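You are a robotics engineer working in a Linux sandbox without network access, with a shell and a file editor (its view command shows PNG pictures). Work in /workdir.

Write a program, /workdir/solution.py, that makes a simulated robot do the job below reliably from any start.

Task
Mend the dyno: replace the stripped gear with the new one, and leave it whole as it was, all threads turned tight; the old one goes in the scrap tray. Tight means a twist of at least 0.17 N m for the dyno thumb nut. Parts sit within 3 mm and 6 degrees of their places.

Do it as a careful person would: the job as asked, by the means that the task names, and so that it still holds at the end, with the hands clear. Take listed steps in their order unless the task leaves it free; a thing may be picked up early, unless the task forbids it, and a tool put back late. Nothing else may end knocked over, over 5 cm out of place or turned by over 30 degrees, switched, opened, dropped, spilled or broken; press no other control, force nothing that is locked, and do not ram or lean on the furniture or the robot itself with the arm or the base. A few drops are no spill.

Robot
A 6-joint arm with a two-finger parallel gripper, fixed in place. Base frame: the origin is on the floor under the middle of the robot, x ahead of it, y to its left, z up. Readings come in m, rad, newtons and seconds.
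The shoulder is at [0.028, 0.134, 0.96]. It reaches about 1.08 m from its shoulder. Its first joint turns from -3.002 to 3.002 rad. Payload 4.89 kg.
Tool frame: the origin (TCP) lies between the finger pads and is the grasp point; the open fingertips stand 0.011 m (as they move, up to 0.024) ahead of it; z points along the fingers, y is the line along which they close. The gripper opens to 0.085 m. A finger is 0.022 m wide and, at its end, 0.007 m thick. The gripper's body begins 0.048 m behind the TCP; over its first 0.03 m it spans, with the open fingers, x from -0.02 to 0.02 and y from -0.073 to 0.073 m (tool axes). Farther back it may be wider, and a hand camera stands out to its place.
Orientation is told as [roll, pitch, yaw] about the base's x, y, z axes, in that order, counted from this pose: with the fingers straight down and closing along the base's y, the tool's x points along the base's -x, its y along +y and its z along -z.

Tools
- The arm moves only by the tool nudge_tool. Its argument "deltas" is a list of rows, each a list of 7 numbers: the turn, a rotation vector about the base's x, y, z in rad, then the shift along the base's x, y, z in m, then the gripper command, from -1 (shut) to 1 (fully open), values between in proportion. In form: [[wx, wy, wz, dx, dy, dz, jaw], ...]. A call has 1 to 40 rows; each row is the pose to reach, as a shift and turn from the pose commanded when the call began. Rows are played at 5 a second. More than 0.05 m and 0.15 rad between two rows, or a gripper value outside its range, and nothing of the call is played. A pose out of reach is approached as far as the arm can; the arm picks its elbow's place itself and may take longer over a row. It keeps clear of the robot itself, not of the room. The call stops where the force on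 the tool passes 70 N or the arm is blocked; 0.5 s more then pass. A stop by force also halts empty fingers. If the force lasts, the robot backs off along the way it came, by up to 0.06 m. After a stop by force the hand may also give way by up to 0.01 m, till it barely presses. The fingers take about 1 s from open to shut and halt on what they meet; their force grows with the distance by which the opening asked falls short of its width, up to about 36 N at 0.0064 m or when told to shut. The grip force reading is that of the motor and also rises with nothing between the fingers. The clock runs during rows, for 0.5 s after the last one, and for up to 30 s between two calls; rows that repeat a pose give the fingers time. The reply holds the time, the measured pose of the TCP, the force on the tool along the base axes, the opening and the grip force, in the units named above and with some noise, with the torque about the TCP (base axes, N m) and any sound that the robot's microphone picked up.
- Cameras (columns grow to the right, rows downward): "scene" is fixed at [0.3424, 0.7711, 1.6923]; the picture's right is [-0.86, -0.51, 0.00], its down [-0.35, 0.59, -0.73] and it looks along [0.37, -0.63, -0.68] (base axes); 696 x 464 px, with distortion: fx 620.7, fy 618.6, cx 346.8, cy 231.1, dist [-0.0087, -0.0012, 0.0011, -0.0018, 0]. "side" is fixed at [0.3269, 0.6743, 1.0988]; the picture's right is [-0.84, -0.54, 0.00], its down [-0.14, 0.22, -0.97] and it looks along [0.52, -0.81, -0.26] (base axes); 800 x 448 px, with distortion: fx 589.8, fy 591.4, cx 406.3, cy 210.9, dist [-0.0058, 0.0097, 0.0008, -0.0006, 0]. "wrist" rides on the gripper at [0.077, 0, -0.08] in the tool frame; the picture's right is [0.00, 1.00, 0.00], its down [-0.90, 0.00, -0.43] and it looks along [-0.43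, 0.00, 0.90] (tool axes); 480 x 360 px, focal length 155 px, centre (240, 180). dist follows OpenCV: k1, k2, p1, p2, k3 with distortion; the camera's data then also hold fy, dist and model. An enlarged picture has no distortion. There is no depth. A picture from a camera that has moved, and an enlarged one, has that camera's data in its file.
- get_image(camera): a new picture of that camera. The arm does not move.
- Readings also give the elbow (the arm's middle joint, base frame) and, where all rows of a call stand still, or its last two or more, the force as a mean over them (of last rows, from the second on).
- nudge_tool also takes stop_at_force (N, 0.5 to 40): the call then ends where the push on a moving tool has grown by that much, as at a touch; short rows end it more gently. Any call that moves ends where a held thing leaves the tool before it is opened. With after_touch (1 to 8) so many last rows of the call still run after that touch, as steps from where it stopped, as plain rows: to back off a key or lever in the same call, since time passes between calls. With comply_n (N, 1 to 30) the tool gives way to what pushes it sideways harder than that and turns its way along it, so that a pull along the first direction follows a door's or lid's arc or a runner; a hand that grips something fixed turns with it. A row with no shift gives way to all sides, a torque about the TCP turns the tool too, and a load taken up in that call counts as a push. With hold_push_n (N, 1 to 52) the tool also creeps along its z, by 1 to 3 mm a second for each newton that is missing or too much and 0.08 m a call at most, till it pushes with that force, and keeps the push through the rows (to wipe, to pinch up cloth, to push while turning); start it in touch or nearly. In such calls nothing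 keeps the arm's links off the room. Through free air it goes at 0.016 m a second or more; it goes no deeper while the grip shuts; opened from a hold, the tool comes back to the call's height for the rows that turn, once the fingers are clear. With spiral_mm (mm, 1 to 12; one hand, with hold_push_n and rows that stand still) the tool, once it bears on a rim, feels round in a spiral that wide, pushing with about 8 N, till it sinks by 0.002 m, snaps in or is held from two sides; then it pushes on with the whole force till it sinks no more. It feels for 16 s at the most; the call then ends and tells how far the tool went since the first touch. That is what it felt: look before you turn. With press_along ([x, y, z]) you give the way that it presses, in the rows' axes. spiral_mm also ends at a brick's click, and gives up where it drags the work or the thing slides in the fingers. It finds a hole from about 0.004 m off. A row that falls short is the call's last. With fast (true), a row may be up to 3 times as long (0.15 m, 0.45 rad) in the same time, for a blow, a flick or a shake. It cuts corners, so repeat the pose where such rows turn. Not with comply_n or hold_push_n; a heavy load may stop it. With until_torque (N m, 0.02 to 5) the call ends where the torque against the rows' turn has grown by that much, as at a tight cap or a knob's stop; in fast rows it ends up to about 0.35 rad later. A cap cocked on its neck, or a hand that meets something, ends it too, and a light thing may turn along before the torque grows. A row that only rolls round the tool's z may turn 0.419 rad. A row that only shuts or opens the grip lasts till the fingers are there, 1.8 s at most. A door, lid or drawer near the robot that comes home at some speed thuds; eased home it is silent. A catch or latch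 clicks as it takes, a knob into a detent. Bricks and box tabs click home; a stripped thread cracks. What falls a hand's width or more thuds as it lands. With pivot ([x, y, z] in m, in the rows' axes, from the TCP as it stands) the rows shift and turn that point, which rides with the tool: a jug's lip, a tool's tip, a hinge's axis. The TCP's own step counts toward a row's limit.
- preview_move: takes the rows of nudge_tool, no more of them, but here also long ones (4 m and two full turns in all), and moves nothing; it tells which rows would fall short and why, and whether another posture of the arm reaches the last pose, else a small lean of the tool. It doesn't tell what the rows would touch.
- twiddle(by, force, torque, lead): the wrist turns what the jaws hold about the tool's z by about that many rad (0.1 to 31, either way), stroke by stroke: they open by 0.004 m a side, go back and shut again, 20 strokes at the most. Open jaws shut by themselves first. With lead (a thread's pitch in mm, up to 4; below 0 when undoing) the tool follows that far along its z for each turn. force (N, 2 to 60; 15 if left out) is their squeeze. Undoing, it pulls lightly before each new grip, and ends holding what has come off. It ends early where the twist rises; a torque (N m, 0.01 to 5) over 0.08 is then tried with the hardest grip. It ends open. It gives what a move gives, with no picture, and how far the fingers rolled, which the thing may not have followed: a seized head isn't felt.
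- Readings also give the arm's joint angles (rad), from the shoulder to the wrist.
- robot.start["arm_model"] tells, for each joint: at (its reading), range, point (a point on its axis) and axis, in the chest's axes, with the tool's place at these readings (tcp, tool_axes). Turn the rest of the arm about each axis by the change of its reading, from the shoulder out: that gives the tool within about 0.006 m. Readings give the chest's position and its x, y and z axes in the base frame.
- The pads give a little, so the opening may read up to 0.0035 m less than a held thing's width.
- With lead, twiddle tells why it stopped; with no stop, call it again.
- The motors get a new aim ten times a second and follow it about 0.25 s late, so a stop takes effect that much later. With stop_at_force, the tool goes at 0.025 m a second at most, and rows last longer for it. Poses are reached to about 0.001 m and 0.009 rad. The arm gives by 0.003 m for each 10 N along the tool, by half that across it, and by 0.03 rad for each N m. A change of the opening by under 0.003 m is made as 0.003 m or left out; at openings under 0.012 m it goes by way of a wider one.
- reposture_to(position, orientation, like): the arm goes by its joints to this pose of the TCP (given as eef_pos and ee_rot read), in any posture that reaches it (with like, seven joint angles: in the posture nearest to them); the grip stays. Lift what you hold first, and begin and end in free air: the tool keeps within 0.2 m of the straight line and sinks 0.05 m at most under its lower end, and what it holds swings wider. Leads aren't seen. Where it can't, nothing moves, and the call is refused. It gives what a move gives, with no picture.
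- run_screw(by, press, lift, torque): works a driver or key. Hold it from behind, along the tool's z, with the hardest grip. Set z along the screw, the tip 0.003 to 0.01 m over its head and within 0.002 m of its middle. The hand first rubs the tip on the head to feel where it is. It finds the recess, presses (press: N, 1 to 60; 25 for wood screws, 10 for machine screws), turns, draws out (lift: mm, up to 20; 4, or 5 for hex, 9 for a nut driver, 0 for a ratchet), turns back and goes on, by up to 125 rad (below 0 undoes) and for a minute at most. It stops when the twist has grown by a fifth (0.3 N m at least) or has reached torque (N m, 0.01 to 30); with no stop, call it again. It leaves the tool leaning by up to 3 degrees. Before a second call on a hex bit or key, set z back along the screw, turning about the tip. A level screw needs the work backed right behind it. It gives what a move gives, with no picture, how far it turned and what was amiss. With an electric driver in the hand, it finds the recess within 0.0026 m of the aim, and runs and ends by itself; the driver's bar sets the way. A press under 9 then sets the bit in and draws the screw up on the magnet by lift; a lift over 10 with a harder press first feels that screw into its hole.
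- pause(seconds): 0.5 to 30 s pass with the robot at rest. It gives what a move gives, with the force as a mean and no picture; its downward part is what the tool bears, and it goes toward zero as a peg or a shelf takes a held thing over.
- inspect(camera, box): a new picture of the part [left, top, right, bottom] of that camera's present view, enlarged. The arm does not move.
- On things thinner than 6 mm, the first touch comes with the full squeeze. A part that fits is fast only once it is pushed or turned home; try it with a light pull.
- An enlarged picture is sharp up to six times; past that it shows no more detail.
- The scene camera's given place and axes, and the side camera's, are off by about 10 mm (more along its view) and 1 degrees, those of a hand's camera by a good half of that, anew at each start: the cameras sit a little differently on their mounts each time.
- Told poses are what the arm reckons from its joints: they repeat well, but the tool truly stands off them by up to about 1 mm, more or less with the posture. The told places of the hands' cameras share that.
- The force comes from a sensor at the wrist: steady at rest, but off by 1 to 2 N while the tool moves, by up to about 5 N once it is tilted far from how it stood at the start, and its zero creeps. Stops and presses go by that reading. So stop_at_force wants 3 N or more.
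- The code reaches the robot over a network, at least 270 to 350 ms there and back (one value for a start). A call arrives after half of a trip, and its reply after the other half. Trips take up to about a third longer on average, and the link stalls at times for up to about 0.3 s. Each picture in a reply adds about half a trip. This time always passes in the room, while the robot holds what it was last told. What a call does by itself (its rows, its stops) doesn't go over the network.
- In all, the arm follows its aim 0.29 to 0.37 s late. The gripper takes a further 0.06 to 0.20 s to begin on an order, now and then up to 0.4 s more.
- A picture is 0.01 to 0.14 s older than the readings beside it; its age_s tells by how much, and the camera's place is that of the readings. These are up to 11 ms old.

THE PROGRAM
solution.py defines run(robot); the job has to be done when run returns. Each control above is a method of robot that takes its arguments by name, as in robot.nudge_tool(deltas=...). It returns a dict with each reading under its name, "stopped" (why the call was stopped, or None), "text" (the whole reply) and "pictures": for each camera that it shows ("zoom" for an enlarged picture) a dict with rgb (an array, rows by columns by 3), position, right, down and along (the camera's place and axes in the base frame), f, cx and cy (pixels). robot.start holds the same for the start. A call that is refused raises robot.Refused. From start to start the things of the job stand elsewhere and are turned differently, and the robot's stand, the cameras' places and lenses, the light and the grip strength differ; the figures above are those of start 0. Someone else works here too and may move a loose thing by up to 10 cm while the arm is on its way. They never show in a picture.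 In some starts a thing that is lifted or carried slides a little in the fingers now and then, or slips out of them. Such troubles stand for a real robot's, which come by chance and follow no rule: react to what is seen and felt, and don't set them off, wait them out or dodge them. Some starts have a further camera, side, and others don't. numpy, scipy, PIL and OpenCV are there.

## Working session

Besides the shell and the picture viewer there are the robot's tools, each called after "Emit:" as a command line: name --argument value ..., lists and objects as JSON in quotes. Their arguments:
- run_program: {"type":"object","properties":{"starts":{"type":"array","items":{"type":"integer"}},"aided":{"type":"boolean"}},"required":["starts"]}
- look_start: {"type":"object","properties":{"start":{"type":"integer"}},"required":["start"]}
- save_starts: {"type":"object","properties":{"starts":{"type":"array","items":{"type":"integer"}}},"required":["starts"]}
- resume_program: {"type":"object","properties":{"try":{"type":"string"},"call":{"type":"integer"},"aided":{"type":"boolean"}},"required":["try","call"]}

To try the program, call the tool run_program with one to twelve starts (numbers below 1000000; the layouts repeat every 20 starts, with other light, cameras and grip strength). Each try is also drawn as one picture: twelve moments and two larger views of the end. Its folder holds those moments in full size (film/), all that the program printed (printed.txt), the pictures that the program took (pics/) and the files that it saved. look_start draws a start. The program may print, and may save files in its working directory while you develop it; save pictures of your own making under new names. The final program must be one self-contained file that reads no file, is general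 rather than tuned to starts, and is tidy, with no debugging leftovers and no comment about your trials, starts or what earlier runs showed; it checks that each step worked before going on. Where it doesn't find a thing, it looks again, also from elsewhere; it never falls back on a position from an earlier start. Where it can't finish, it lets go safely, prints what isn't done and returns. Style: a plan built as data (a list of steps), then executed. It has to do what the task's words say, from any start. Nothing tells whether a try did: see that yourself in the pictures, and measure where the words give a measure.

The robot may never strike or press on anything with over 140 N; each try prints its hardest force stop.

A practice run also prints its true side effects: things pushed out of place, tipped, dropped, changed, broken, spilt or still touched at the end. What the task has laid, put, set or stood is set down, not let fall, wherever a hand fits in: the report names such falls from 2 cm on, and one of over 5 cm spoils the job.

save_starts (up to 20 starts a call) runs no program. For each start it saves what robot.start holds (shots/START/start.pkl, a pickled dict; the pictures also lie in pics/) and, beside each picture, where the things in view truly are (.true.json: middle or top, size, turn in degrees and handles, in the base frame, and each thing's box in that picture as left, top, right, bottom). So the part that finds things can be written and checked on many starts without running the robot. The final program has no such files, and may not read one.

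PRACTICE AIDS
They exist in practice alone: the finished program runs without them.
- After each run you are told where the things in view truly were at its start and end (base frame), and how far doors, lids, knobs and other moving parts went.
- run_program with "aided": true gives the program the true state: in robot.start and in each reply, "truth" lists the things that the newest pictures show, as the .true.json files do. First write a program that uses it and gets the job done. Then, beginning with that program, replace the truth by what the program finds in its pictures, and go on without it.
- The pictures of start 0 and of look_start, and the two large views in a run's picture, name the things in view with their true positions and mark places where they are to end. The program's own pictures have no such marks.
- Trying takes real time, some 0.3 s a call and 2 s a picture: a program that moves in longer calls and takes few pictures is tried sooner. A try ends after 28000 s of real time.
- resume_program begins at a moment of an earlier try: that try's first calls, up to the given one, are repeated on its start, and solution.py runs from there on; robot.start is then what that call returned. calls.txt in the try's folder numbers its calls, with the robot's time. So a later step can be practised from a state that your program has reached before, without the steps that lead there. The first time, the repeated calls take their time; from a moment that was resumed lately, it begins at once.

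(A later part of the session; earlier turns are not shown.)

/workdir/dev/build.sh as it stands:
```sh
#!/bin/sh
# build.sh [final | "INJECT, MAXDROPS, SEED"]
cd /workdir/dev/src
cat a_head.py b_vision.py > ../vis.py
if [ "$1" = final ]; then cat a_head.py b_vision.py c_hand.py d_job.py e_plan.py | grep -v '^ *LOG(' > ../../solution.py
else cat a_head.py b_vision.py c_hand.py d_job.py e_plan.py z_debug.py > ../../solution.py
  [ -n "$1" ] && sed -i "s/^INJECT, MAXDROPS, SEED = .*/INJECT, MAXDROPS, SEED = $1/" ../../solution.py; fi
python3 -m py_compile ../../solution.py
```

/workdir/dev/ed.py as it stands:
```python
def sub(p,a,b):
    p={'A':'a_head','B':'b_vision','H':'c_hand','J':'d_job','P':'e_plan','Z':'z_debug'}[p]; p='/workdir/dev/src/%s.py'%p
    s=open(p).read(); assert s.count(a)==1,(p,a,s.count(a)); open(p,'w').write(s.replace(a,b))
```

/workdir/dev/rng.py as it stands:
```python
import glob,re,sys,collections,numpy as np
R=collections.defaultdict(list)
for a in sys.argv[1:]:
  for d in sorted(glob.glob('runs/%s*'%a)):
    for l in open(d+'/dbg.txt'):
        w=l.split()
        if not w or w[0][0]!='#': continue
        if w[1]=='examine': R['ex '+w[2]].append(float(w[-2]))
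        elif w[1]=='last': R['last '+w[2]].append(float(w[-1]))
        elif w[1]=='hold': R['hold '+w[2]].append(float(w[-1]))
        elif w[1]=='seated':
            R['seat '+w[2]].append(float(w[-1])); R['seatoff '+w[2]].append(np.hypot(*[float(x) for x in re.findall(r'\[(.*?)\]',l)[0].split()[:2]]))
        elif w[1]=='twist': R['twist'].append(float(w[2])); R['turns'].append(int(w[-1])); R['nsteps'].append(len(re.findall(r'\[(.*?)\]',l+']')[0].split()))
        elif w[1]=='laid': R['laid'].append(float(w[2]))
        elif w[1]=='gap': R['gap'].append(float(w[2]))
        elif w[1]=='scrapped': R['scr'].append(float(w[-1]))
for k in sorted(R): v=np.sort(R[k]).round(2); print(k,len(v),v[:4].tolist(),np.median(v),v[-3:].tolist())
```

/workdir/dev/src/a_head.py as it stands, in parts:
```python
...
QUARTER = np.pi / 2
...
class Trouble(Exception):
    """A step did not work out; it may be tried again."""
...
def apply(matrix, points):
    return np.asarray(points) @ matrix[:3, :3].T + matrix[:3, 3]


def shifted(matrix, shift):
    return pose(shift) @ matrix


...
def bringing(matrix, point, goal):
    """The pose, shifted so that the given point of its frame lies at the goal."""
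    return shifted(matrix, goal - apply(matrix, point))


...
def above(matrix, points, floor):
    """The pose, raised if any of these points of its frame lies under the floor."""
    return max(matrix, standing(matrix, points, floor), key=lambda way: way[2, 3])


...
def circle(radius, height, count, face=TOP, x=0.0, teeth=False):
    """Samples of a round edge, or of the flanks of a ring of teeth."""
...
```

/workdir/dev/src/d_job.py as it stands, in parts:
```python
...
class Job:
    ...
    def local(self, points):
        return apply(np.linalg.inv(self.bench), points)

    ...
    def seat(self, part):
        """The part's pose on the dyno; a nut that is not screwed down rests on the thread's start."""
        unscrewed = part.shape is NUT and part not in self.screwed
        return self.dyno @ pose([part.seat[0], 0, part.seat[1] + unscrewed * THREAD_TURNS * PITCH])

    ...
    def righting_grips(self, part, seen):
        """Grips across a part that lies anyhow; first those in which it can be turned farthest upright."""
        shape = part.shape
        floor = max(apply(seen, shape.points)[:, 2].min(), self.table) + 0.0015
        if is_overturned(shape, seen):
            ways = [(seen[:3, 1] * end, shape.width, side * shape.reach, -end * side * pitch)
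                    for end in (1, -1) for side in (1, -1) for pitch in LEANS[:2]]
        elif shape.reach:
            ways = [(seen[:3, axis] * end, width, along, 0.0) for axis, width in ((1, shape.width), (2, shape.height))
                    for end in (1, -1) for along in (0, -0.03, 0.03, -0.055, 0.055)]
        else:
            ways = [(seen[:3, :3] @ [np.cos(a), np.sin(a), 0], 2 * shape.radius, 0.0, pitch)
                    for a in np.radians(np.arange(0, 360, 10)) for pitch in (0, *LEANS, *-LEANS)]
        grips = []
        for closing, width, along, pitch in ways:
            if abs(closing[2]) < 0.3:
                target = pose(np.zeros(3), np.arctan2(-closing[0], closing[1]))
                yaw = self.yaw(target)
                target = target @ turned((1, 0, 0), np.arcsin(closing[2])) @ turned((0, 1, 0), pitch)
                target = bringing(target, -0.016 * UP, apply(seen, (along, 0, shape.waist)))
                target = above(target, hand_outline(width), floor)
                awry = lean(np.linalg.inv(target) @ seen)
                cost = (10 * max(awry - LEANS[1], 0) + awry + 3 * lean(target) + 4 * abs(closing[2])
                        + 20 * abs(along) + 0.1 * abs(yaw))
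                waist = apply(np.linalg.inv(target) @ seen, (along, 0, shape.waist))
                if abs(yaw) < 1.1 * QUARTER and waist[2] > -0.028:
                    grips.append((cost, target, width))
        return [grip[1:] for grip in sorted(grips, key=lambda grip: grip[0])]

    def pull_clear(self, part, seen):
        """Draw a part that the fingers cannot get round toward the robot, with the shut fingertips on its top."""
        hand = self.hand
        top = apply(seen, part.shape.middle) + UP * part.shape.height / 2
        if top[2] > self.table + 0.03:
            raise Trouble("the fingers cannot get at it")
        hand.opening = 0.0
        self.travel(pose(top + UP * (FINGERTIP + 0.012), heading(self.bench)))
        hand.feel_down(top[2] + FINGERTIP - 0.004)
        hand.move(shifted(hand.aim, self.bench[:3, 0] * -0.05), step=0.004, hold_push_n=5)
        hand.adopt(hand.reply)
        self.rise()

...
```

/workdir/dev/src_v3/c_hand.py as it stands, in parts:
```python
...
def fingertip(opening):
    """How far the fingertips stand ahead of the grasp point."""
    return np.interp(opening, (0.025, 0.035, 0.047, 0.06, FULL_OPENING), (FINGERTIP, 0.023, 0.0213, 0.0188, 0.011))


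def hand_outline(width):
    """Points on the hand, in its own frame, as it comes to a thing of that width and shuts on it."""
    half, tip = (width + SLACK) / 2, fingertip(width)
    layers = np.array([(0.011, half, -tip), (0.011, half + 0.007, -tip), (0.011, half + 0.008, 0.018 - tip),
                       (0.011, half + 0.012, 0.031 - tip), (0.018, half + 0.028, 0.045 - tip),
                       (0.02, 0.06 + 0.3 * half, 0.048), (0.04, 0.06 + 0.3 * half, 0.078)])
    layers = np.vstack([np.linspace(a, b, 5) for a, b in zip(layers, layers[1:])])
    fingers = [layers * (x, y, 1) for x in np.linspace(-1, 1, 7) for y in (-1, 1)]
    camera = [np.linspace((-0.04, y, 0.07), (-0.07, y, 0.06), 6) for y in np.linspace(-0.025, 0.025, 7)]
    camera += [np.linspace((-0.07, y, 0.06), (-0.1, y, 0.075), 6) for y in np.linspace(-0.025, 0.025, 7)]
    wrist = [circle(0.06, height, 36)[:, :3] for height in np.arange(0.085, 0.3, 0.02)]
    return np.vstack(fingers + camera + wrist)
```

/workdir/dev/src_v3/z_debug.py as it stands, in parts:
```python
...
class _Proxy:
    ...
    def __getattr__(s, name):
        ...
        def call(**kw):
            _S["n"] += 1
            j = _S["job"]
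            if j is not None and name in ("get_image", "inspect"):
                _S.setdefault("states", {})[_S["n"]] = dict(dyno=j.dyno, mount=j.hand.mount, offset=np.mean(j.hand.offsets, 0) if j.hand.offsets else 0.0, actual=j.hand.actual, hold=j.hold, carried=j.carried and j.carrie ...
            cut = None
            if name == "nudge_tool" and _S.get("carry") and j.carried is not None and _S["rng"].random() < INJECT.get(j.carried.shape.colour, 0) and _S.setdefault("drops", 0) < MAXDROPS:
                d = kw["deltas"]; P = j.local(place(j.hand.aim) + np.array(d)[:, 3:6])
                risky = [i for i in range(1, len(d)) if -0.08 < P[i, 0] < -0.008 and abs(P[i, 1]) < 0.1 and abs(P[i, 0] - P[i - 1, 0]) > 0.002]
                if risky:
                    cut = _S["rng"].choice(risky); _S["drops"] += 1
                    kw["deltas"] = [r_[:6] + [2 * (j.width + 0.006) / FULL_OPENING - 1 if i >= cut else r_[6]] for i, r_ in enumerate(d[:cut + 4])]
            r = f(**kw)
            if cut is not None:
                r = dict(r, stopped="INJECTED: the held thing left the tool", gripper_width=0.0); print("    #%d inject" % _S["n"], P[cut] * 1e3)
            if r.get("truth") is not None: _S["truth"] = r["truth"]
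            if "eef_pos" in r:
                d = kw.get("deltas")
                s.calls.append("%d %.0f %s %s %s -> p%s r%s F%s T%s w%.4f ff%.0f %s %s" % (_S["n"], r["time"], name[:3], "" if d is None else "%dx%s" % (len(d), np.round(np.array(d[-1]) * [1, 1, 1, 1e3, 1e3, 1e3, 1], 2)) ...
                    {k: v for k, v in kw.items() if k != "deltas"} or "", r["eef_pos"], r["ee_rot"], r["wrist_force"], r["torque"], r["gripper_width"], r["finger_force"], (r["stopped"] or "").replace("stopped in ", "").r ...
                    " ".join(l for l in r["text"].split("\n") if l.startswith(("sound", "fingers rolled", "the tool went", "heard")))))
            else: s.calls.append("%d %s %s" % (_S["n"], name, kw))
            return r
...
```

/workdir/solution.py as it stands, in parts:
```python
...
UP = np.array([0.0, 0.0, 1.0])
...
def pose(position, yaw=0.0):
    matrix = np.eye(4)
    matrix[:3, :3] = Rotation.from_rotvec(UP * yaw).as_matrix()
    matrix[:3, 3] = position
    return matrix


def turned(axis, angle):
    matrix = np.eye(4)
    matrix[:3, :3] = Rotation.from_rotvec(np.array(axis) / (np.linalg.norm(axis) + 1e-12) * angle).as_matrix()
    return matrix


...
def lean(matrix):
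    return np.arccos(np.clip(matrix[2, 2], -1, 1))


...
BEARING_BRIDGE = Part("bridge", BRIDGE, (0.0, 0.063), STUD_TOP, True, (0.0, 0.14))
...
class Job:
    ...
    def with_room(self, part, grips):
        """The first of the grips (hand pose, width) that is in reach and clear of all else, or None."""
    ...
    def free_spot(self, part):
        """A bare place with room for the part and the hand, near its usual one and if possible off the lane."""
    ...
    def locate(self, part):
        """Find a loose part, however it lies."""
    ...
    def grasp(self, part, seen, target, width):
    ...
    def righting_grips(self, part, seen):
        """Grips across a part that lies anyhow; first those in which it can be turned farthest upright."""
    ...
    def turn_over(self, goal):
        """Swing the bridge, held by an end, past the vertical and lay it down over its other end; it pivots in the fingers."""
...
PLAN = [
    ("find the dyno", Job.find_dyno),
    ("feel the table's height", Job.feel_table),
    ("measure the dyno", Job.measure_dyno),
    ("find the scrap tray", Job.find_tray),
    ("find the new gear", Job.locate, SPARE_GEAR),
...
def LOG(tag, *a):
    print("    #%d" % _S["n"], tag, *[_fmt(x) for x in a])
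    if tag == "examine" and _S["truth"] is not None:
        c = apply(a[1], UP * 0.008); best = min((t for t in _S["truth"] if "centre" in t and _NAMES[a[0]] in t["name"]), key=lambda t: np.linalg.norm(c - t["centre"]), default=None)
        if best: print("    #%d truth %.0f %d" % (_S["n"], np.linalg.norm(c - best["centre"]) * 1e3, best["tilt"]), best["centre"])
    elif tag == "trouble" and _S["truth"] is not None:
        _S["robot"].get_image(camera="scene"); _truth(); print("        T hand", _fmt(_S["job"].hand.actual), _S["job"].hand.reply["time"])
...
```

```bash
cd /workdir; cat > dev/s2.sh <<'E'
#!/bin/sh
python3 /workdir/dev/sum.py "$@" | sed 's/laid-\?[0-9.]* //g; s/seat([^)]*) //g; s/[a-z]\{3\}([-0-9.,|]*) //g; s/: it slipped out of the fingers/ SLIP/g; s/gap-\?[01] //g; s/[0-9]*:[a-z]\{3\}\.[3-9][0-9]\/[0-3] //g; s/inject !!/INJ/g; s/put the stripped gear in the scrap tray/scrap/g' | cut -c1-900
E
chmod +x dev/s2.sh; dev/s2.sh 025; n=$(grep -m1 " right " runs/025_start15/dbg.txt | tr -d '#' | awk '{print $1}'); sed -n "$((n+3)),$((n+12))p" runs/025_start15/log.txt | cut -c1-250 | sed 's/\[ */[/g; s/  */ /g'
```

```text
025_start15 INJ[take off the bridge SLIP] RIGHT0.000 0.000 -1.405 INJ[scrap SLIP] scr0.0 last.26 scr2.1 INJ[fit the new gear SLIP] INJ[fit the new gear SLIP] 273:whi.30/173 T(2mm,180) RIGHT-0.073 0.871 1.265 296:whi.25/143 T(2mm,143) RIGHT-0.075 0.871 -1.406 gap26 spiral twist 0.300/5 twist 0.310/5 !![The dyno is mended.]
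025_start16 INJ[take off the second nut SLIP] INJ[scrap SLIP] 158:bro.32/27 T(2mm,27) scr56. 168:bro.28/28 T(2mm,27) RIGHT-0.272 0.000 0.539 last.23 scr1.8 INJ[fit the new gear SLIP] 251:whi.23/142 T(2mm,142) RIGHT0.076 -0.871 -0.334 INJ[fit the new gear SLIP] gap27 spiral twist 0.330/6 twist 0.320/6 !![The dyno is mended.]
025_start17 INJ[take off the bridge SLIP] RIGHTNone !![take off the bridge: the fingers missed it] scr2.5 INJ[fit the flywheel SLIP] 251:bra.53/179 T(2mm,180) RIGHT-0.023 0.873 1.539 274:bra.18/89 T(2mm,90) RIGHT0.004 -0.873 -1.567 twist 0.280/6 twist 0.280/6 !![The dyno is mended.]
025_start19 INJ[take off the bridge SLIP] RIGHTNone INJ[take off the flywheel SLIP] 156:bra.50/177 T(2mm,180) RIGHT0.066 -0.872 -0.922 180:bra.16/90 T(2mm,90) RIGHT0.003 0.698 -1.532 INJ[scrap SLIP] scr0.0 last.24 scr2.2 INJ[fit the new gear SLIP] 313:whi.40/10 T(2mm,8) RIGHT0.014 0.000 0.089 gap26 spiral twist 0.340/6 twist 0.300/6 !![The dyno is mended.]
025_start3 INJ[take off the bridge SLIP] RIGHTNone scr3.3 INJ[fit the flywheel SLIP] INJ[fit the flywheel SLIP] 253:bra.46/179 T(1mm,180) RIGHT0.031 -0.872 -1.420 !![fit the flywheel SLIP] 275:bra.47/178 RIGHT0.064 -0.872 -1.465 !![fit the flywheel SLIP] 297:bra.47/178 RIGHT0.066 -0.872 -1.272 320:bra.14/90 T(2mm,90) RIGHT0.000 -0.873 -1.271 twist 0.300/6 twist 0.310/6 !![The dyno is mended.]
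110 708 nud 16x[0. 0. -1.4 -45.19 28.67 -204.7 -0.06] -> p[0.6796, 0.2232, 0.7961] r[0.003, 0.002, -1.409] F[-1.3, -1.1, 1.2] T[0.18, -0.19, 0.01] w0.0400 ff0 
111 712 nud 12x[-0. 0. 0. 0.07 0.09 -30.25 -0.06] {'stop_at_force': 6} -> p[0.6795, 0.2233, 0.7657] r[0.003, 0.002, -1.409] F[-1.5, -0.5, 0.8] T[0.09, -0.21, 0.02] w0.0400 ff0 
112 714 nud 3x[0. 0. 0. 0. 0. 0. -1.] -> p[0.6795, 0.2233, 0.7659] r[0.003, 0.002, -1.409] F[-1.2, -1.0, 0.7] T[0.16, -0.19, 0.03] w0.0239 ff44 
113 preview_move {'deltas': [[0.0022433773643536887, -0.002827929758980927, -0.16613083935075737, 0.036917295491457836, 0.1952919010669152, 0.10970000000000002, -1.0], [0.0022433773643536887, -0.002827929758980927, -0.16613083935075737, 0.03691729549
114 720 nud 20x[0. -0. -0.17 36.92 195.29 31.3 -1. ] -> p[0.7166, 0.4191, 0.7965] r[0.002, -0.002, -1.569] F[-1.0, -1.4, -0.2] T[0.24, -0.13, 0.01] w0.0239 ff44 
115 722 nud 6x[0. 0. 0. 0. 0. -22. -1.] {'stop_at_force': 5} -> p[0.7172, 0.4189, 0.7752] r[0.002, -0.002, -1.569] F[-1.0, -1.0, -0.2] T[0.17, -0.14, 0.01] w0.0239 ff44 
116 725 nud 22x[0. 0. 0. 0. 0. -20. -1.] {'stop_at_force': 4} -> p[0.7174, 0.4192, 0.766] r[0.002, 0.0, -1.569] F[-1.0, -0.7, 0.3] T[0.16, -0.18, 0.01] w0.0239 ff44 row 13: TOUCH 
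117 727 nud 3x[0. 0. 0. 0. 0. 0. -0.06] -> p[0.717, 0.4186, 0.7657] r[0.002, 0.0, -1.569] F[-0.9, -0.7, 0.2] T[0.11, -0.11, 0.01] w0.0400 ff0 
118 729 nud 5x[0. 0. 0. 0. 0. 109.3 -0.06] -> p[0.7163, 0.4181, 0.8749] r[0.002, 0.0, -1.569] F[-1.5, -1.0, 0.4] T[0.17, -0.2, -0.01] w0.0400 ff0 
119 734 nud 17x[-0. 0. 1.57 1.26 -29.29 45.13 1. ] -> p[0.7177, 0.39, 0.92] r[0.0, 0.0, -0.003] F[-1.1, -0.5, -0.4] T[0.09, -0.13, -0.01] w0.0853 ff0 
```

```bash
cd /workdir; dev/build.sh; cat > dev/x_flip.py <<'E'
def _flip(job, part):
    seen = job.locate(part)
    if lean(seen) > 1: return
    fake = seen @ pose(UP * 0.008) @ turned((1, 0, 0), np.pi)
    grip = job.with_room(part, job.righting_grips(part, fake))
    LOG("right", grip and grip[0], grip and grip[1])
    spot = job.free_spot(part)
    job.grasp(part, fake, *grip)
    job.turn_over(spot)
_F1 = [("flip", _flip, BEARING_BRIDGE), ("unflip", Job.set_aside, BEARING_BRIDGE)]
PLAN[:] = PLAN[:8] + _F1 + _F1[:1] + [PLAN[12], PLAN[-1]]
E
cat dev/x_flip.py >> solution.py
```

```text
(no output)
```

Emit:
run_program --starts '[15,3,17,13]' --aided true

```text
start 15: the program ran to its end; ended at 1261 s after 305 calls; force stops 0; side effects: none; picture: runs/026_start15/film.png
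truly, at the start (base frame, m): new gear middle [0.627, 0.348, 0.749], turned 49.0 degrees; brass flywheel middle [0.765, 0.175, 0.792], turned -90.0 degrees; bearing bridge middle [0.765, 0.195, 0.807], turned -90.0 degrees; dyno thumb nut middle [0.765, 0.26, 0.818], turned -90.0 degrees; dyno thumb nut middle [0.765, 0.13, 0.818], turned -90.0 degrees; stripped gear middle [0.765, 0.209, 0.792], turned -90.0 degrees; scrap tray inside top [0.711, -0.123, 0.744], turned -62.0 degrees; dyno leaflet middle [0.907, 0.253, 0.883], turned -86.0 degrees
truly, at the end (base frame, m): new gear middle [0.577, 0.352, 0.749], turned 37.0 degrees; brass flywheel middle [0.765, 0.175, 0.792], turned -90.0 degrees; bearing bridge middle [0.765, 0.195, 0.807], turned -90.0 degrees; dyno thumb nut middle [0.606, 0.278, 0.746], turned 164.0 degrees; dyno thumb nut middle [0.624, 0.065, 0.746], turned -90.0 degrees; stripped gear middle [0.765, 0.209, 0.792], turned -90.0 degrees; scrap tray inside top [0.711, -0.123, 0.744], turned -62.0 degrees; dyno leaflet middle [0.907, 0.253, 0.883], turned -86.0 degrees; scrap tray middle [0.711, -0.123, 0.754], turned -62.0 degrees
unflip: the hand met something on its way
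unflip: the hand met something on its way
flip: it slipped out of the fingers
fit the bridge: the fingers missed it
The dyno is mended.

start 3: the program ran to its end; ended at 1197 s after 287 calls; force stops 0; side effects: none; picture: runs/026_start3/film.png
truly, at the start (base frame, m): new gear middle [0.7, 0.233, 0.749], turned -179.0 degrees; brass flywheel middle [0.815, 0.125, 0.792], turned -90.0 degrees; bearing bridge middle [0.815, 0.145, 0.807], turned -90.0 degrees; dyno thumb nut middle [0.815, 0.21, 0.818], turned -90.0 degrees; dyno thumb nut middle [0.815, 0.08, 0.818], turned -90.0 degrees; stripped gear middle [0.815, 0.159, 0.792], turned -90.0 degrees; scrap tray inside top [0.777, -0.056, 0.744], turned -130.0 degrees
truly, at the end (base frame, m): new gear middle [0.7, 0.233, 0.749], turned -179.0 degrees; brass flywheel middle [0.815, 0.125, 0.792], turned -90.0 degrees; bearing bridge middle [0.815, 0.144, 0.807], turned -90.0 degrees; dyno thumb nut middle [0.669, 0.287, 0.746], turned -90.0 degrees; dyno thumb nut middle [0.675, 0.015, 0.746], turned -90.0 degrees; stripped gear middle [0.815, 0.159, 0.792], turned -90.0 degrees; scrap tray inside top [0.777, -0.056, 0.744], turned -130.0 degrees; scrap tray middle [0.777, -0.056, 0.754], turned -130.0 degrees; dyno leaflet middle [1.008, 0.088, 0.883], turned -89.0 degrees
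unflip: it slipped out of the fingers
unflip: the fingers missed it
The dyno is mended.

start 17: the program ran to its end; ended at 1115 s after 254 calls; force stops 0; side effects: none; picture: runs/026_start17/film.png
truly, at the start (base frame, m): new gear middle [0.707, 0.378, 0.749], turned 13.0 degrees; brass flywheel middle [0.665, 0.175, 0.792], turned -90.0 degrees; bearing bridge middle [0.665, 0.195, 0.807], turned -90.0 degrees; dyno thumb nut middle [0.665, 0.26, 0.818], turned -90.0 degrees; dyno thumb nut middle [0.665, 0.13, 0.818], turned -90.0 degrees; stripped gear middle [0.665, 0.209, 0.792], turned -90.0 degrees; scrap tray inside top [0.684, -0.022, 0.744], turned -57.0 degrees; dyno leaflet middle [0.861, 0.19, 0.883], turned -90.0 degrees
truly, at the end (base frame, m): new gear middle [0.707, 0.378, 0.749], turned 13.0 degrees; brass flywheel middle [0.665, 0.175, 0.792], turned -90.0 degrees; bearing bridge middle [0.665, 0.195, 0.807], turned -90.0 degrees; dyno thumb nut middle [0.526, 0.325, 0.746], turned -90.0 degrees; dyno thumb nut middle [0.525, 0.064, 0.746], turned -91.0 degrees; stripped gear middle [0.665, 0.209, 0.792], turned -90.0 degrees; scrap tray inside top [0.684, -0.022, 0.744], turned -57.0 degrees; dyno leaflet middle [0.861, 0.19, 0.883], turned -90.0 degrees; scrap tray middle [0.684, -0.022, 0.754], turned -57.0 degrees
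flip: it slipped out of the fingers
The dyno is mended.

start 13: the program crashed; ended at 748 s after 127 calls; force stops 0; side effects: none; picture: runs/026_start13/film.png
truly, at the start (base frame, m): new gear middle [0.599, 0.125, 0.749], turned 141.0 degrees; brass flywheel middle [0.715, 0.075, 0.792], turned -90.0 degrees; bearing bridge middle [0.715, 0.095, 0.807], turned -90.0 degrees; dyno thumb nut middle [0.715, 0.16, 0.818], turned -90.0 degrees; dyno thumb nut middle [0.715, 0.03, 0.818], turned -90.0 degrees; stripped gear middle [0.715, 0.109, 0.792], turned -90.0 degrees; scrap tray inside top [0.768, -0.231, 0.744], turned -102.0 degrees; dyno leaflet middle [0.894, 0.08, 0.883], turned -88.0 degrees
truly, at the end (base frame, m): new gear middle [0.599, 0.125, 0.749], turned 141.0 degrees; brass flywheel middle [0.715, 0.075, 0.792], turned -90.0 degrees; bearing bridge middle [0.679, -0.115, 0.744], turned -79.0 degrees; dyno thumb nut middle [0.576, 0.225, 0.746], turned -90.0 degrees; dyno thumb nut middle [0.575, -0.035, 0.746], turned -91.0 degrees; stripped gear middle [0.715, 0.109, 0.792], turned -90.0 degrees; scrap tray inside top [0.768, -0.231, 0.744], turned -102.0 degrees; dyno leaflet middle [0.894, 0.08, 0.883], turned -88.0 degrees; scrap tray middle [0.768, -0.231, 0.754], turned -102.0 degrees
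flip: it slipped out of the fingers
Traceback (most recent call last):
  File "solution.py", line 1328, in run
    try: _run(p)
         ~~~~^^^
  File "solution.py", line 1253, in run
    if not carry_out(job, *step):
           ~~~~~~~~~^^^^^^^^^^^^
  File "solution.py", line 1240, in carry_out
    action(job, *arguments)
    ~~~~~~^^^^^^^^^^^^^^^^^
  File "solution.py", line 1339, in _flip
    job.grasp(part, fake, *grip)
    ~~~~~~~~~^^^^^^^^^^^^^^^^^^^
TypeError: Value after * must be an iterable, not NoneType
```

```bash
cd /workdir; dev/s2.sh 026; cat > dev/lg.sh <<'E'
#!/bin/sh
# lg.sh run from to
sed -n "$2,$3p" /workdir/runs/$1/log.txt | grep -v "preview\|inspect\|get_image" | sed 's/\[ */[/g; s/  */ /g; s/stop_at_force/sf/; s/ T\[[^]]*\]//' | cut -c1-${4:-200}
E
chmod +x dev/lg.sh; for r in 026_start15 026_start13 026_start17; do echo $r; grep -n "right\|trouble\|T bear" runs/$r/dbg.txt | cut -c1-120; done
```

```text
026_start13 RIGHT-0.000 -0.873 1.561 !![flip SLIP] RIGHTNone
026_start15 RIGHT-0.000 0.873 1.563 129:blu.53/178 T(4mm,180) RIGHT0.051 0.697 -1.545 !![unflip: the hand met something on its way] 150:blu.53/179 T(4mm,180) RIGHT0.028 0.698 -1.561 !![unflip: the hand met something on its way] 171:blu.53/179 T(4mm,180) RIGHT-0.017 0.698 1.552 RIGHT-0.000 -0.873 1.566 !![flip SLIP] 237:blu.51/178 T(5mm,180) 247:blu.51/180 T(4mm,180) RIGHT0.008 -0.873 -1.530 !![fit the bridge: the fingers missed it] 267:blu.50/179 T(5mm,180) RIGHT-0.027 0.872 1.501 !![The dyno is mended.]
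026_start17 RIGHT-0.000 0.873 1.569 129:blu.57/179 T(5mm,180) RIGHT0.036 0.872 1.598 RIGHT0.000 -0.873 -1.569 !![flip SLIP] RIGHT-0.000 0.873 1.537 217:blu.56/179 T(5mm,180) RIGHT-0.022 0.873 1.553 !![The dyno is mended.]
026_start3 RIGHT0.000 -0.698 -1.576 133:blu.48/179 T(4mm,180) RIGHT-0.025 0.873 1.548 !![unflip SLIP] 156:blu.47/179 T(4mm,180) RIGHT0.039 -0.872 -1.494 !![unflip: the fingers missed it] 178:blu.47/178 T(4mm,180) RIGHT0.042 0.872 -1.512 RIGHT0.000 -0.698 -1.578 250:blu.47/175 T(4mm,180) RIGHT-0.122 0.869 1.471 !![The dyno is mended.]
026_start15
17:    #106 right <643.3 256.9 765.5|-0.000 0.873 1.563> 0.024
21:    #132 right <715.6 313.0 768.1|0.051 0.697 -1.545> 0.024
23:    #136 trouble
26:        T bearing bridge [0.717, 0.389, 0.744] 90.0 180 [0.74, 0.748]
35:    #153 right <715.6 313.0 767.7|0.028 0.698 -1.561> 0.024
37:    #157 trouble
40:        T bearing bridge [0.717, 0.389, 0.744] 90.0 180 [0.74, 0.748]
49:    #174 right <717.0 465.5 767.5|-0.017 0.698 1.552> 0.024
58:    #219 right <642.1 100.4 770.2|-0.000 -0.873 1.566> 0.024
60:    #225 trouble
63:        T bearing bridge [0.655, 0.337, 0.744] -87.0 180 [0.74, 0.748]
74:    #248 right <650.9 414.8 770.3|0.008 -0.873 -1.530> 0.024
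76:    #253 trouble
79:        T bearing bridge [0.661, 0.336, 0.744] -92.0 180 [0.74, 0.748]
87:    #268 right <665.9 413.9 766.0|-0.027 0.872 1.501> 0.024
026_start13
17:    #106 right <666.8 -177.3 770.1|-0.000 -0.873 1.561> 0.024
19:    #112 trouble
22:        T bearing bridge [0.679, -0.115, 0.744] -79.0 0 [0.74, 0.748]
31:    #125 right None None
026_start17
17:    #106 right <525.1 272.5 765.1|-0.000 0.873 1.569> 0.024
21:    #130 right <616.9 466.9 765.8|0.036 0.872 1.598> 0.024
30:    #175 right <524.5 273.4 769.8|0.000 -0.873 -1.569> 0.024
32:    #181 trouble
35:        T bearing bridge [0.532, 0.204, 0.744] -92.0 0 [0.74, 0.748]
44:    #196 right <533.3 282.2 765.1|-0.000 0.873 1.537> 0.024
48:    #218 right <617.2 466.9 765.5|-0.022 0.873 1.553> 0.024
```

```bash
cd /workdir; dev/lg.sh 026_start15 109 117;dev/lg.sh 026_start15 135 136; echo; dev/lg.sh 026_start15 222 225; dev/lg.sh 026_start15 251 253; echo; dev/lg.sh 026_start13 109 112; echo;  dev/lg.sh 026_start17 178 181; echo; grep "right\|trouble" runs/026_start3/dbg.txt | cut -c1-100;  dev/lg.sh 026_start3 137 143
```

```text
109 713 nud 18x[-0.68 0.68 1.46 -81.65 62.15 -204.78 -0.06] -> p[0.6432, 0.2571, 0.7949] r[-0.003, 0.88, 1.557] F[-2.7, -1.1, -1.1] w0.0408 ff0 
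110 716 nud 11x[0. 0. 0. 0.03 -0.08 -29.79 -0.06] {'sf': 6} -> p[0.6431, 0.2571, 0.7657] r[-0.003, 0.88, 1.557] F[-2.6, -1.0, -1.4] w0.0408 ff0 
111 718 nud 3x[0. 0. 0. 0. 0. 0. -1.] -> p[0.6431, 0.257, 0.7659] r[0.002, 0.867, 1.56] F[-3.1, -1.3, -1.1] w0.0239 ff44 
112 726 nud 32x[1.84 -0. 0. 73.83 151.62 140.97 -1. ] -> p[0.7172, 0.4079, 0.9064] r[0.009, -0.971, 1.564] F[-1.8, -1.7, 0.1] w0.0239 ff44 
113 732 nud 32x[0. 0. 0. 0. 0. -30. -1.] {'sf': 4} -> p[0.7175, 0.408, 0.8851] r[0.011, -0.974, 1.564] F[-2.0, -0.8, 1.6] w0.0239 ff44 row 26: TOUCH 
114 743 nud 38x[-0.66 0. 0. -0.18 -100.97 -116.64 -1. ] {'sf': 30} -> p[0.7169, 0.3074, 0.7688] r[0.007, -0.309, 1.564] F[-0.9, -0.1, 1.0] w0.0239 ff44 
115 746 nud 3x[0. 0. 0. 0. 0. 0. -0.06] -> p[0.717, 0.3074, 0.7689] r[0.007, -0.309, 1.564] F[-1.1, -0.4, 0.9] w0.0403 ff0 
116 747 nud 3x[0. 0. 0. 0.12 -9.18 28.56 -0.06] -> p[0.717, 0.2984, 0.7971] r[0.007, -0.309, 1.564] F[-0.9, -0.6, 0.8] w0.0403 ff0 
117 749 nud 4x[0. 0. 0. 0. 0. 78.26 -0.06] -> p[0.7169, 0.2985, 0.8756] r[0.007, -0.309, 1.564] F[-1.3, -1.4, 1.1] w0.0403 ff0 
135 793 nud 18x[0.58 0.51 -1.49 -9.31 118.26 -202.15 -0.06] -> p[0.7155, 0.3129, 0.7981] r[0.054, 0.7, -1.539] F[-1.1, -1.5, 1.0] w0.0403 ff0 
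136 796 nud 11x[-0. 0. -0. 0.03 0.02 -29.99 -0.06] {'sf': 6} -> p[0.7157, 0.3133, 0.7816] r[0.058, 0.694, -1.534] F[-1.5, 0.3, 2.0] w0.0403 ff0 row 8: TOUCH 

222 1022 nud 18x[0.68 -0.68 1.46 -82.87 -94.37 -200.1 -0.06] -> p[0.6426, 0.1006, 0.8002] r[0.0, -0.871, 1.567] F[-1.5, -1.4, 0.4] w0.0408 ff0 
223 1025 nud 12x[0. -0. -0. -0.13 -0.06 -30. -0.06] {'sf': 6} -> p[0.6426, 0.1007, 0.7699] r[0.0, -0.871, 1.567] F[-1.9, -1.2, 0.5] w0.0408 ff0 
224 1028 nud 3x[0. 0. 0. 0. 0. 0. -1.] -> p[0.6424, 0.1, 0.7703] r[0.002, -0.871, 1.566] F[-2.4, -1.1, 0.6] w0.0239 ff44 
225 1033 nud 36x[-1.84 0.01 0. 75.51 272.93 135.36 -1. ] -> p[0.7055, 0.3736, 0.9161] r[0.0, 0.0, 1.569] F[-1.2, -1.1, 0.1] w0.0000 ff29 row 24: the held thing left the tool 
251 1102 nud 18x[-0.66 -0.7 -1.42 -74.01 220.06 -199.98 -0.06] -> p[0.6512, 0.4149, 0.7997] r[0.009, -0.874, -1.536] F[-3.0, -0.9, -2.2] w0.0400 ff0 
252 1105 nud 11x[0. 0. 0. -0.27 -0.12 -29.38 -0.06] {'sf': 6} -> p[0.6508, 0.4143, 0.7708] r[0.007, -0.874, -1.526] F[-3.2, -1.0, -2.1] w0.0400 ff0 
253 1107 nud 3x[0. 0. 0. 0. 0. 0. -1.] -> p[0.6509, 0.4147, 0.772] r[0.007, -0.874, -1.526] F[-2.5, -1.2, -1.1] w0.0000 ff35 row 3: the held thing left the tool 

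109 706 nud 18x[0.68 -0.68 1.45 -8.48 -272.2 -200.1 -0.06] -> p[0.6668, -0.1773, 0.8001] r[0.0, -0.873, 1.56] F[-0.2, -0.6, 0.4] w0.0405 ff0 
110 709 nud 12x[-0. 0. 0. 0.01 -0.01 -30. -0.06] {'sf': 6} -> p[0.6671, -0.1775, 0.7704] r[0.0, -0.873, 1.56] F[0.1, -0.5, 0.5] w0.0405 ff0 
111 711 nud 3x[0. 0. 0. 0. 0. 0. -1.] -> p[0.6671, -0.1775, 0.7706] r[0.0, -0.873, 1.56] F[0.4, -0.5, 0.6] w0.0240 ff34 
112 713 nud 40x[-1.48 0.01 0. 1.14 451.1 149.1 -1. ] -> p[0.667, -0.1779, 0.8582] r[-0.004, -0.466, 1.56] F[-0.3, -0.4, 0.0] w0.0000 ff25 row 7: the held thing left the tool 

178 897 nud 18x[-0.68 -0.68 -1.46 -100.04 78.88 -200.1 -0.06] -> p[0.5241, 0.2734, 0.7999] r[0.002, -0.873, -1.564] F[2.1, 1.6, -1.1] w0.0400 ff0 
179 900 nud 12x[0. 0. -0. 0.09 -0.01 -30.03 -0.06] {'sf': 6} -> p[0.5241, 0.2736, 0.7696] r[0.002, -0.871, -1.573] F[2.0, 1.1, -0.8] w0.0400 ff0 
180 902 nud 3x[0. 0. 0. 0. 0. 0. -1.] -> p[0.5241, 0.2737, 0.7699] r[0.003, -0.871, -1.574] F[1.6, 1.2, -0.3] w0.0241 ff35 
181 904 nud 31x[1.84 0. -0. 91.55 130.58 135.33 -1. ] -> p[0.525, 0.2737, 0.8453] r[0.001, -0.56, -1.571] F[1.8, 0.8, -0.9] w0.0000 ff28 row 6: the held thing left the tool 

    #109 right <769.5 414.5 766.5|0.000 -0.698 -1.576> 0.024
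    #134 right <658.5 -21.8 765.4|-0.025 0.873 1.548> 0.024
    #140 trouble
    #157 right <643.9 -22.4 770.2|0.039 -0.872 -1.494> 0.024
    #162 trouble
    #179 right <659.5 -178.7 765.6|0.042 0.872 -1.512> 0.024
    #228 right <767.9 414.4 766.5|0.000 -0.698 -1.578> 0.024
    #251 right <659.8 -20.2 767.0|-0.122 0.869 1.471> 0.024
137 779 nud 18x[-0.69 0.67 1.45 -116.95 -166.08 -204.34 -0.06] -> p[0.659, -0.0227, 0.7951] r[-0.021, 0.873, 1.548] F[-1.7, -2.8, 1.9] w0.0408 ff0 
138 782 nud 11x[0. -0. 0. -0.15 0.3 -29.91 -0.06] {'sf': 6} -> p[0.6584, -0.0218, 0.7654] r[-0.021, 0.873, 1.55] F[-1.5, -3.1, 2.3] w0.0408 ff0 
139 784 nud 3x[0. 0. 0. 0. 0. 0. -1.] -> p[0.6584, -0.0218, 0.7655] r[-0.023, 0.872, 1.548] F[-1.6, -3.0, 2.9] w0.0240 ff43 
140 786 nud 40x[1.83 0.01 0.02 109.31 379.97 140.54 -1. ] -> p[0.6578, -0.021, 0.825] r[-0.021, 0.703, 1.551] F[-2.6, -1.6, 1.1] w0.0000 ff27 row 5: the held thing left the tool 
142 789 nud 3x[0. 0. 0. 0. 0. 0. -0.06] -> p[0.6579, -0.0213, 0.825] r[-0.023, 0.703, 1.55] F[-1.7, -1.8, 1.6] w0.0400 ff0 
143 790 nud 3x[0. 0. 0. -0.25 19.4 22.88 -0.06] -> p[0.6576, -0.002, 0.8482] r[-0.023, 0.703, 1.552] F[-1.9, -2.5, 2.0] w0.0400 ff0 
```

```bash
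cd /workdir; python3 - <<'E'
import sys; sys.path.insert(0,'dev')
from ed import sub
sub('J','''                target = bringing(target, -0.016 * UP, apply(seen, (along, 0, shape.waist)))
                target = above(target, hand_outline(width), floor)
''','''                waist = apply(seen, (along, 0, shape.waist))
                target = above(bringing(target, -0.016 * UP, waist), hand_outline(width), floor)
''')
sub('J','''                waist = apply(np.linalg.inv(target) @ seen, (along, 0, shape.waist))
                if abs(yaw) < 1.1 * QUARTER and waist[2] > -0.028:
''','''                corners = apply(target, [(x, 0, -fingertip(width)) for x in (-0.011, 0.011)])
                if abs(yaw) < 1.1 * QUARTER and corners[:, 2].min() < waist[2]:
''')
sub('H','''    wrist = [circle(0.06, height, 36)[:, :3] for height in np.arange(0.085, 0.3, 0.02)]
    return np.vstack(fingers + camera + wrist)
''','''    body = [layers[layers[:, 2] > 0.02] * (x, y, 1) for x in (-1, 1) for y in np.linspace(-1, 1, 15)]
    wrist = [circle(radius, 0.085, 36)[:, :3] for radius in (0.04, 0.05)]
    wrist += [circle(0.06, height, 36)[:, :3] for height in np.arange(0.085, 0.3, 0.012)]
    return np.vstack(fingers + body + camera + wrist)
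''')
sub('J','''        """Draw a part that the fingers cannot get round toward the robot, with the shut fingertips on its top."""
        hand = self.hand
        top = apply(seen, part.shape.middle) + UP * part.shape.height / 2
        if top[2] > self.table + 0.03:
            raise Trouble("the fingers cannot get at it")
''','''        """Draw a part that the fingers cannot get round into the open, with the shut fingertips on its top."""
        hand = self.hand
        top = apply(seen, part.shape.middle) + UP * part.shape.height / 2
        x, y, z = self.local(top)
        if z > 0.03 or x < -0.12:
            raise Trouble("the fingers cannot get at it")
        behind_dyno = x > 0.03 and abs(y) < 0.1 + part.shape.radius
        pull = self.bench[:3, :3] @ ((0, np.copysign(0.05, y), 0) if behind_dyno else (-0.05, 0, 0))
''')
sub('J','''shifted(hand.aim, self.bench[:3, 0] * -0.05)''','''shifted(hand.aim, pull)''')
sub('Z','-0.08 < P[i, 0] < -0.008','-0.075 < P[i, 0] < -0.002')
E
dev/build.sh "{'red':0.3,'blue':0.6,'brass':0.35,'white':0.3,'brown':0.3}, 4, 3"
```

```text
(no output)
```

Emit:
run_program --starts '[32,33,34,35,36,37,38,39]' --aided true

```text
start 32: the program ran to its end; ended at 1886 s after 458 calls; force stops 0; side effects: none; picture: runs/027_start32/film.png
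truly, at the start (base frame, m): new gear middle [0.636, 0.153, 0.749], turned -49.0 degrees; brass flywheel middle [0.765, 0.125, 0.792], turned -90.0 degrees; bearing bridge middle [0.765, 0.145, 0.807], turned -90.0 degrees; dyno thumb nut middle [0.765, 0.21, 0.818], turned -90.0 degrees; dyno thumb nut middle [0.765, 0.08, 0.818], turned -90.0 degrees; stripped gear middle [0.765, 0.159, 0.792], turned -90.0 degrees; scrap tray inside top [0.844, -0.098, 0.744], turned -88.0 degrees
truly, at the end (base frame, m): new gear middle [0.765, 0.159, 0.792], turned -46.0 degrees; brass flywheel middle [0.765, 0.125, 0.792], turned -17.0 degrees; bearing bridge middle [0.765, 0.145, 0.807], turned -90.0 degrees; dyno thumb nut middle [0.765, 0.21, 0.818], turned -119.0 degrees; dyno thumb nut middle [0.765, 0.08, 0.818], turned -122.0 degrees; stripped gear middle [0.844, -0.098, 0.753], turned -82.0 degrees; scrap tray inside top [0.844, -0.098, 0.744], turned -88.0 degrees; dyno leaflet middle [0.956, 0.201, 0.883], turned -90.0 degrees; scrap tray middle [0.844, -0.098, 0.754], turned -88.0 degrees
take off the flywheel: it slipped out of the fingers
put the stripped gear in the scrap tray: it slipped out of the fingers
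fit the flywheel: it slipped out of the fingers
The dyno is mended.

start 33: the program ran to its end; ended at 1619 s after 364 calls; force stops 0; side effects: none; picture: runs/027_start33/film.png
truly, at the start (base frame, m): new gear middle [0.599, 0.125, 0.749], turned 141.0 degrees; brass flywheel middle [0.715, 0.075, 0.792], turned -90.0 degrees; bearing bridge middle [0.715, 0.095, 0.807], turned -90.0 degrees; dyno thumb nut middle [0.715, 0.16, 0.818], turned -90.0 degrees; dyno thumb nut middle [0.715, 0.03, 0.818], turned -90.0 degrees; stripped gear middle [0.715, 0.109, 0.792], turned -90.0 degrees; scrap tray inside top [0.768, -0.231, 0.744], turned -102.0 degrees
truly, at the end (base frame, m): new gear middle [0.715, 0.109, 0.792], turned 138.0 degrees; brass flywheel middle [0.715, 0.075, 0.792], turned -90.0 degrees; bearing bridge middle [0.715, 0.095, 0.807], turned -90.0 degrees; dyno thumb nut middle [0.715, 0.16, 0.818], turned -116.0 degrees; dyno thumb nut middle [0.715, 0.03, 0.818], turned 121.0 degrees; stripped gear middle [0.769, -0.23, 0.753], turned -90.0 degrees; scrap tray inside top [0.768, -0.231, 0.744], turned -102.0 degrees; dyno leaflet middle [0.894, 0.08, 0.883], turned -88.0 degrees
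take off the second nut: it slipped out of the fingers
fit the bridge: it slipped out of the fingers
The dyno is mended.

start 34: the program ran to its end; ended at 1940 s after 500 calls; force stops 0; side effects: none; picture: runs/027_start34/film.png
truly, at the start (base frame, m): new gear middle [0.809, 0.308, 0.749], turned 83.0 degrees; brass flywheel middle [0.765, 0.075, 0.792], turned -90.0 degrees; bearing bridge middle [0.765, 0.095, 0.807], turned -90.0 degrees; dyno thumb nut middle [0.765, 0.16, 0.818], turned -90.0 degrees; dyno thumb nut middle [0.765, 0.03, 0.818], turned -90.0 degrees; stripped gear middle [0.765, 0.109, 0.792], turned -90.0 degrees; scrap tray inside top [0.686, -0.091, 0.744], turned -88.0 degrees; scrap tray middle [0.686, -0.091, 0.754], turned -88.0 degrees; dyno leaflet middle [0.954, 0.128, 0.883], turned -91.0 degrees
truly, at the end (base frame, m): new gear middle [0.765, 0.109, 0.792], turned -150.0 degrees; brass flywheel middle [0.765, 0.075, 0.792], turned -90.0 degrees; bearing bridge middle [0.765, 0.095, 0.807], turned -90.0 degrees; dyno thumb nut middle [0.765, 0.16, 0.818], turned -118.0 degrees; dyno thumb nut middle [0.765, 0.03, 0.818], turned -119.0 degrees; stripped gear middle [0.686, -0.091, 0.753], turned -90.0 degrees; scrap tray inside top [0.686, -0.091, 0.744], turned -88.0 degrees; scrap tray middle [0.686, -0.091, 0.754], turned -88.0 degrees; dyno leaflet middle [0.954, 0.128, 0.883], turned -91.0 degrees
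take off the bridge: it slipped out of the fingers
take off the bridge: it slipped out of the fingers
take off the bridge: it slipped out of the fingers
take off the flywheel: it slipped out of the fingers
fit the new gear: it slipped out of the fingers
fit the new gear: it slipped out of the fingers
The dyno is mended.

start 35: the program ran to its end; ended at 1945 s after 507 calls; force stops 0; side effects: none; picture: runs/027_start35/film.png
truly, at the start (base frame, m): new gear middle [0.627, 0.347, 0.749], turned 49.0 degrees; brass flywheel middle [0.765, 0.175, 0.792], turned -90.0 degrees; bearing bridge middle [0.765, 0.195, 0.807], turned -90.0 degrees; dyno thumb nut middle [0.765, 0.26, 0.818], turned -90.0 degrees; dyno thumb nut middle [0.765, 0.13, 0.818], turned -90.0 degrees; stripped gear middle [0.765, 0.209, 0.792], turned -90.0 degrees; scrap tray inside top [0.71, -0.124, 0.744], turned -62.0 degrees
truly, at the end (base frame, m): new gear middle [0.765, 0.209, 0.792], turned 47.0 degrees; brass flywheel middle [0.765, 0.175, 0.792], turned 92.0 degrees; bearing bridge middle [0.765, 0.194, 0.807], turned -90.0 degrees; dyno thumb nut middle [0.765, 0.26, 0.818], turned -116.0 degrees; dyno thumb nut middle [0.765, 0.13, 0.818], turned 153.0 degrees; stripped gear middle [0.712, -0.124, 0.753], turned -90.0 degrees; scrap tray inside top [0.71, -0.124, 0.744], turned -62.0 degrees; dyno leaflet middle [0.907, 0.253, 0.883], turned -86.0 degrees; scrap tray middle [0.71, -0.124, 0.754], turned -62.0 degrees
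take off the bridge: it slipped out of the fingers
take off the flywheel: it slipped out of the fingers
put on the second nut: it slipped out of the fingers
The dyno is mended.

start 36: the program ran to its end; ended at 1854 s after 473 calls; force stops 0; side effects: none; picture: runs/027_start36/film.png
truly, at the start (base frame, m): new gear middle [0.702, 0.207, 0.749], turned 91.0 degrees; brass flywheel middle [0.765, 0.025, 0.792], turned -90.0 degrees; bearing bridge middle [0.765, 0.045, 0.807], turned -90.0 degrees; dyno thumb nut middle [0.765, 0.11, 0.818], turned -90.0 degrees; dyno thumb nut middle [0.765, -0.02, 0.818], turned -90.0 degrees; stripped gear middle [0.765, 0.059, 0.792], turned -90.0 degrees; scrap tray inside top [0.663, -0.159, 0.744], turned -117.0 degrees
truly, at the end (base frame, m): new gear middle [0.765, 0.059, 0.792], turned 91.0 degrees; brass flywheel middle [0.765, 0.025, 0.792], turned -133.0 degrees; bearing bridge middle [0.765, 0.045, 0.807], turned -90.0 degrees; dyno thumb nut middle [0.765, 0.11, 0.818], turned -57.0 degrees; dyno thumb nut middle [0.765, -0.02, 0.818], turned -114.0 degrees; stripped gear middle [0.663, -0.16, 0.753], turned -89.0 degrees; scrap tray inside top [0.663, -0.159, 0.744], turned -117.0 degrees; scrap tray middle [0.663, -0.159, 0.754], turned -117.0 degrees; dyno leaflet middle [0.958, -0.039, 0.883], turned -90.0 degrees
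take off the first nut: it slipped out of the fingers
take off the second nut: it slipped out of the fingers
take off the bridge: it slipped out of the fingers
take off the flywheel: it slipped out of the fingers
The dyno is mended.

start 37: the program ran to its end; ended at 1857 s after 467 calls; force stops 0; side effects: none; picture: runs/027_start37/film.png
truly, at the start (base frame, m): new gear middle [0.707, 0.378, 0.749], turned 13.0 degrees; brass flywheel middle [0.665, 0.175, 0.792], turned -90.0 degrees; bearing bridge middle [0.665, 0.195, 0.807], turned -90.0 degrees; dyno thumb nut middle [0.665, 0.26, 0.818], turned -90.0 degrees; dyno thumb nut middle [0.665, 0.13, 0.818], turned -90.0 degrees; stripped gear middle [0.665, 0.209, 0.792], turned -90.0 degrees; scrap tray inside top [0.684, -0.022, 0.744], turned -57.0 degrees
truly, at the end (base frame, m): new gear middle [0.665, 0.209, 0.792], turned 13.0 degrees; brass flywheel middle [0.665, 0.175, 0.792], turned -90.0 degrees; bearing bridge middle [0.665, 0.195, 0.807], turned -90.0 degrees; dyno thumb nut middle [0.665, 0.26, 0.818], turned -113.0 degrees; dyno thumb nut middle [0.665, 0.13, 0.818], turned -122.0 degrees; stripped gear middle [0.685, -0.022, 0.753], turned -90.0 degrees; scrap tray inside top [0.684, -0.022, 0.744], turned -57.0 degrees; dyno leaflet middle [0.861, 0.19, 0.883], turned -90.0 degrees; scrap tray middle [0.684, -0.022, 0.754], turned -57.0 degrees
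take off the second nut: it slipped out of the fingers
fit the flywheel: it slipped out of the fingers
fit the flywheel: it slipped out of the fingers
put on the first nut: it slipped out of the fingers
put on the first nut: it slipped out of the fingers
The dyno is mended.

start 38: the program ran to its end; ended at 1943 s after 550 calls; force stops 0; side effects: none; picture: runs/027_start38/film.png
truly, at the start (base frame, m): new gear middle [0.821, 0.235, 0.749], turned -6.0 degrees; brass flywheel middle [0.815, -0.025, 0.792], turned -90.0 degrees; bearing bridge middle [0.815, -0.005, 0.807], turned -90.0 degrees; dyno thumb nut middle [0.815, 0.06, 0.818], turned -90.0 degrees; dyno thumb nut middle [0.815, -0.07, 0.818], turned -90.0 degrees; stripped gear middle [0.815, 0.009, 0.792], turned -90.0 degrees; scrap tray inside top [0.809, -0.318, 0.744], turned -128.0 degrees
truly, at the end (base frame, m): new gear middle [0.815, 0.009, 0.792], turned -4.0 degrees; brass flywheel middle [0.815, -0.025, 0.792], turned -28.0 degrees; bearing bridge middle [0.815, -0.004, 0.807], turned -90.0 degrees; dyno thumb nut middle [0.815, 0.06, 0.818], turned 170.0 degrees; dyno thumb nut middle [0.815, -0.07, 0.818], turned -10.0 degrees; stripped gear middle [0.811, -0.317, 0.753], turned -90.0 degrees; scrap tray inside top [0.81, -0.318, 0.744], turned -128.0 degrees; dyno leaflet middle [1.012, 0.01, 0.883], turned -89.0 degrees; scrap tray middle [0.81, -0.318, 0.754], turned -128.0 degrees
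take off the first nut: it slipped out of the fingers
take off the second nut: it slipped out of the fingers
take off the second nut: the fingers missed it
fit the flywheel: it slipped out of the fingers
put on the second nut: it slipped out of the fingers
The dyno is mended.

start 39: the program ran to its end; ended at 1691 s after 390 calls; force stops 0; side effects: none; picture: runs/027_start39/film.png
truly, at the start (base frame, m): new gear middle [0.667, 0.3, 0.749], turned 10.0 degrees; brass flywheel middle [0.665, 0.125, 0.792], turned -90.0 degrees; bearing bridge middle [0.665, 0.145, 0.807], turned -90.0 degrees; dyno thumb nut middle [0.665, 0.21, 0.818], turned -90.0 degrees; dyno thumb nut middle [0.665, 0.08, 0.818], turned -90.0 degrees; stripped gear middle [0.665, 0.159, 0.792], turned -90.0 degrees; scrap tray inside top [0.613, -0.048, 0.744], turned -131.0 degrees; scrap tray middle [0.613, -0.048, 0.754], turned -131.0 degrees
truly, at the end (base frame, m): new gear middle [0.665, 0.159, 0.792], turned 10.0 degrees; brass flywheel middle [0.665, 0.125, 0.792], turned -90.0 degrees; bearing bridge middle [0.665, 0.146, 0.807], turned -90.0 degrees; dyno thumb nut middle [0.665, 0.21, 0.818], turned -117.0 degrees; dyno thumb nut middle [0.665, 0.08, 0.818], turned -120.0 degrees; stripped gear middle [0.613, -0.048, 0.753], turned -89.0 degrees; scrap tray inside top [0.613, -0.048, 0.744], turned -131.0 degrees; dyno leaflet middle [0.822, 0.182, 0.883], turned -85.0 degrees; scrap tray middle [0.613, -0.048, 0.754], turned -131.0 degrees
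take off the flywheel: it slipped out of the fingers
put on the first nut: it slipped out of the fingers
The dyno is mended.
```

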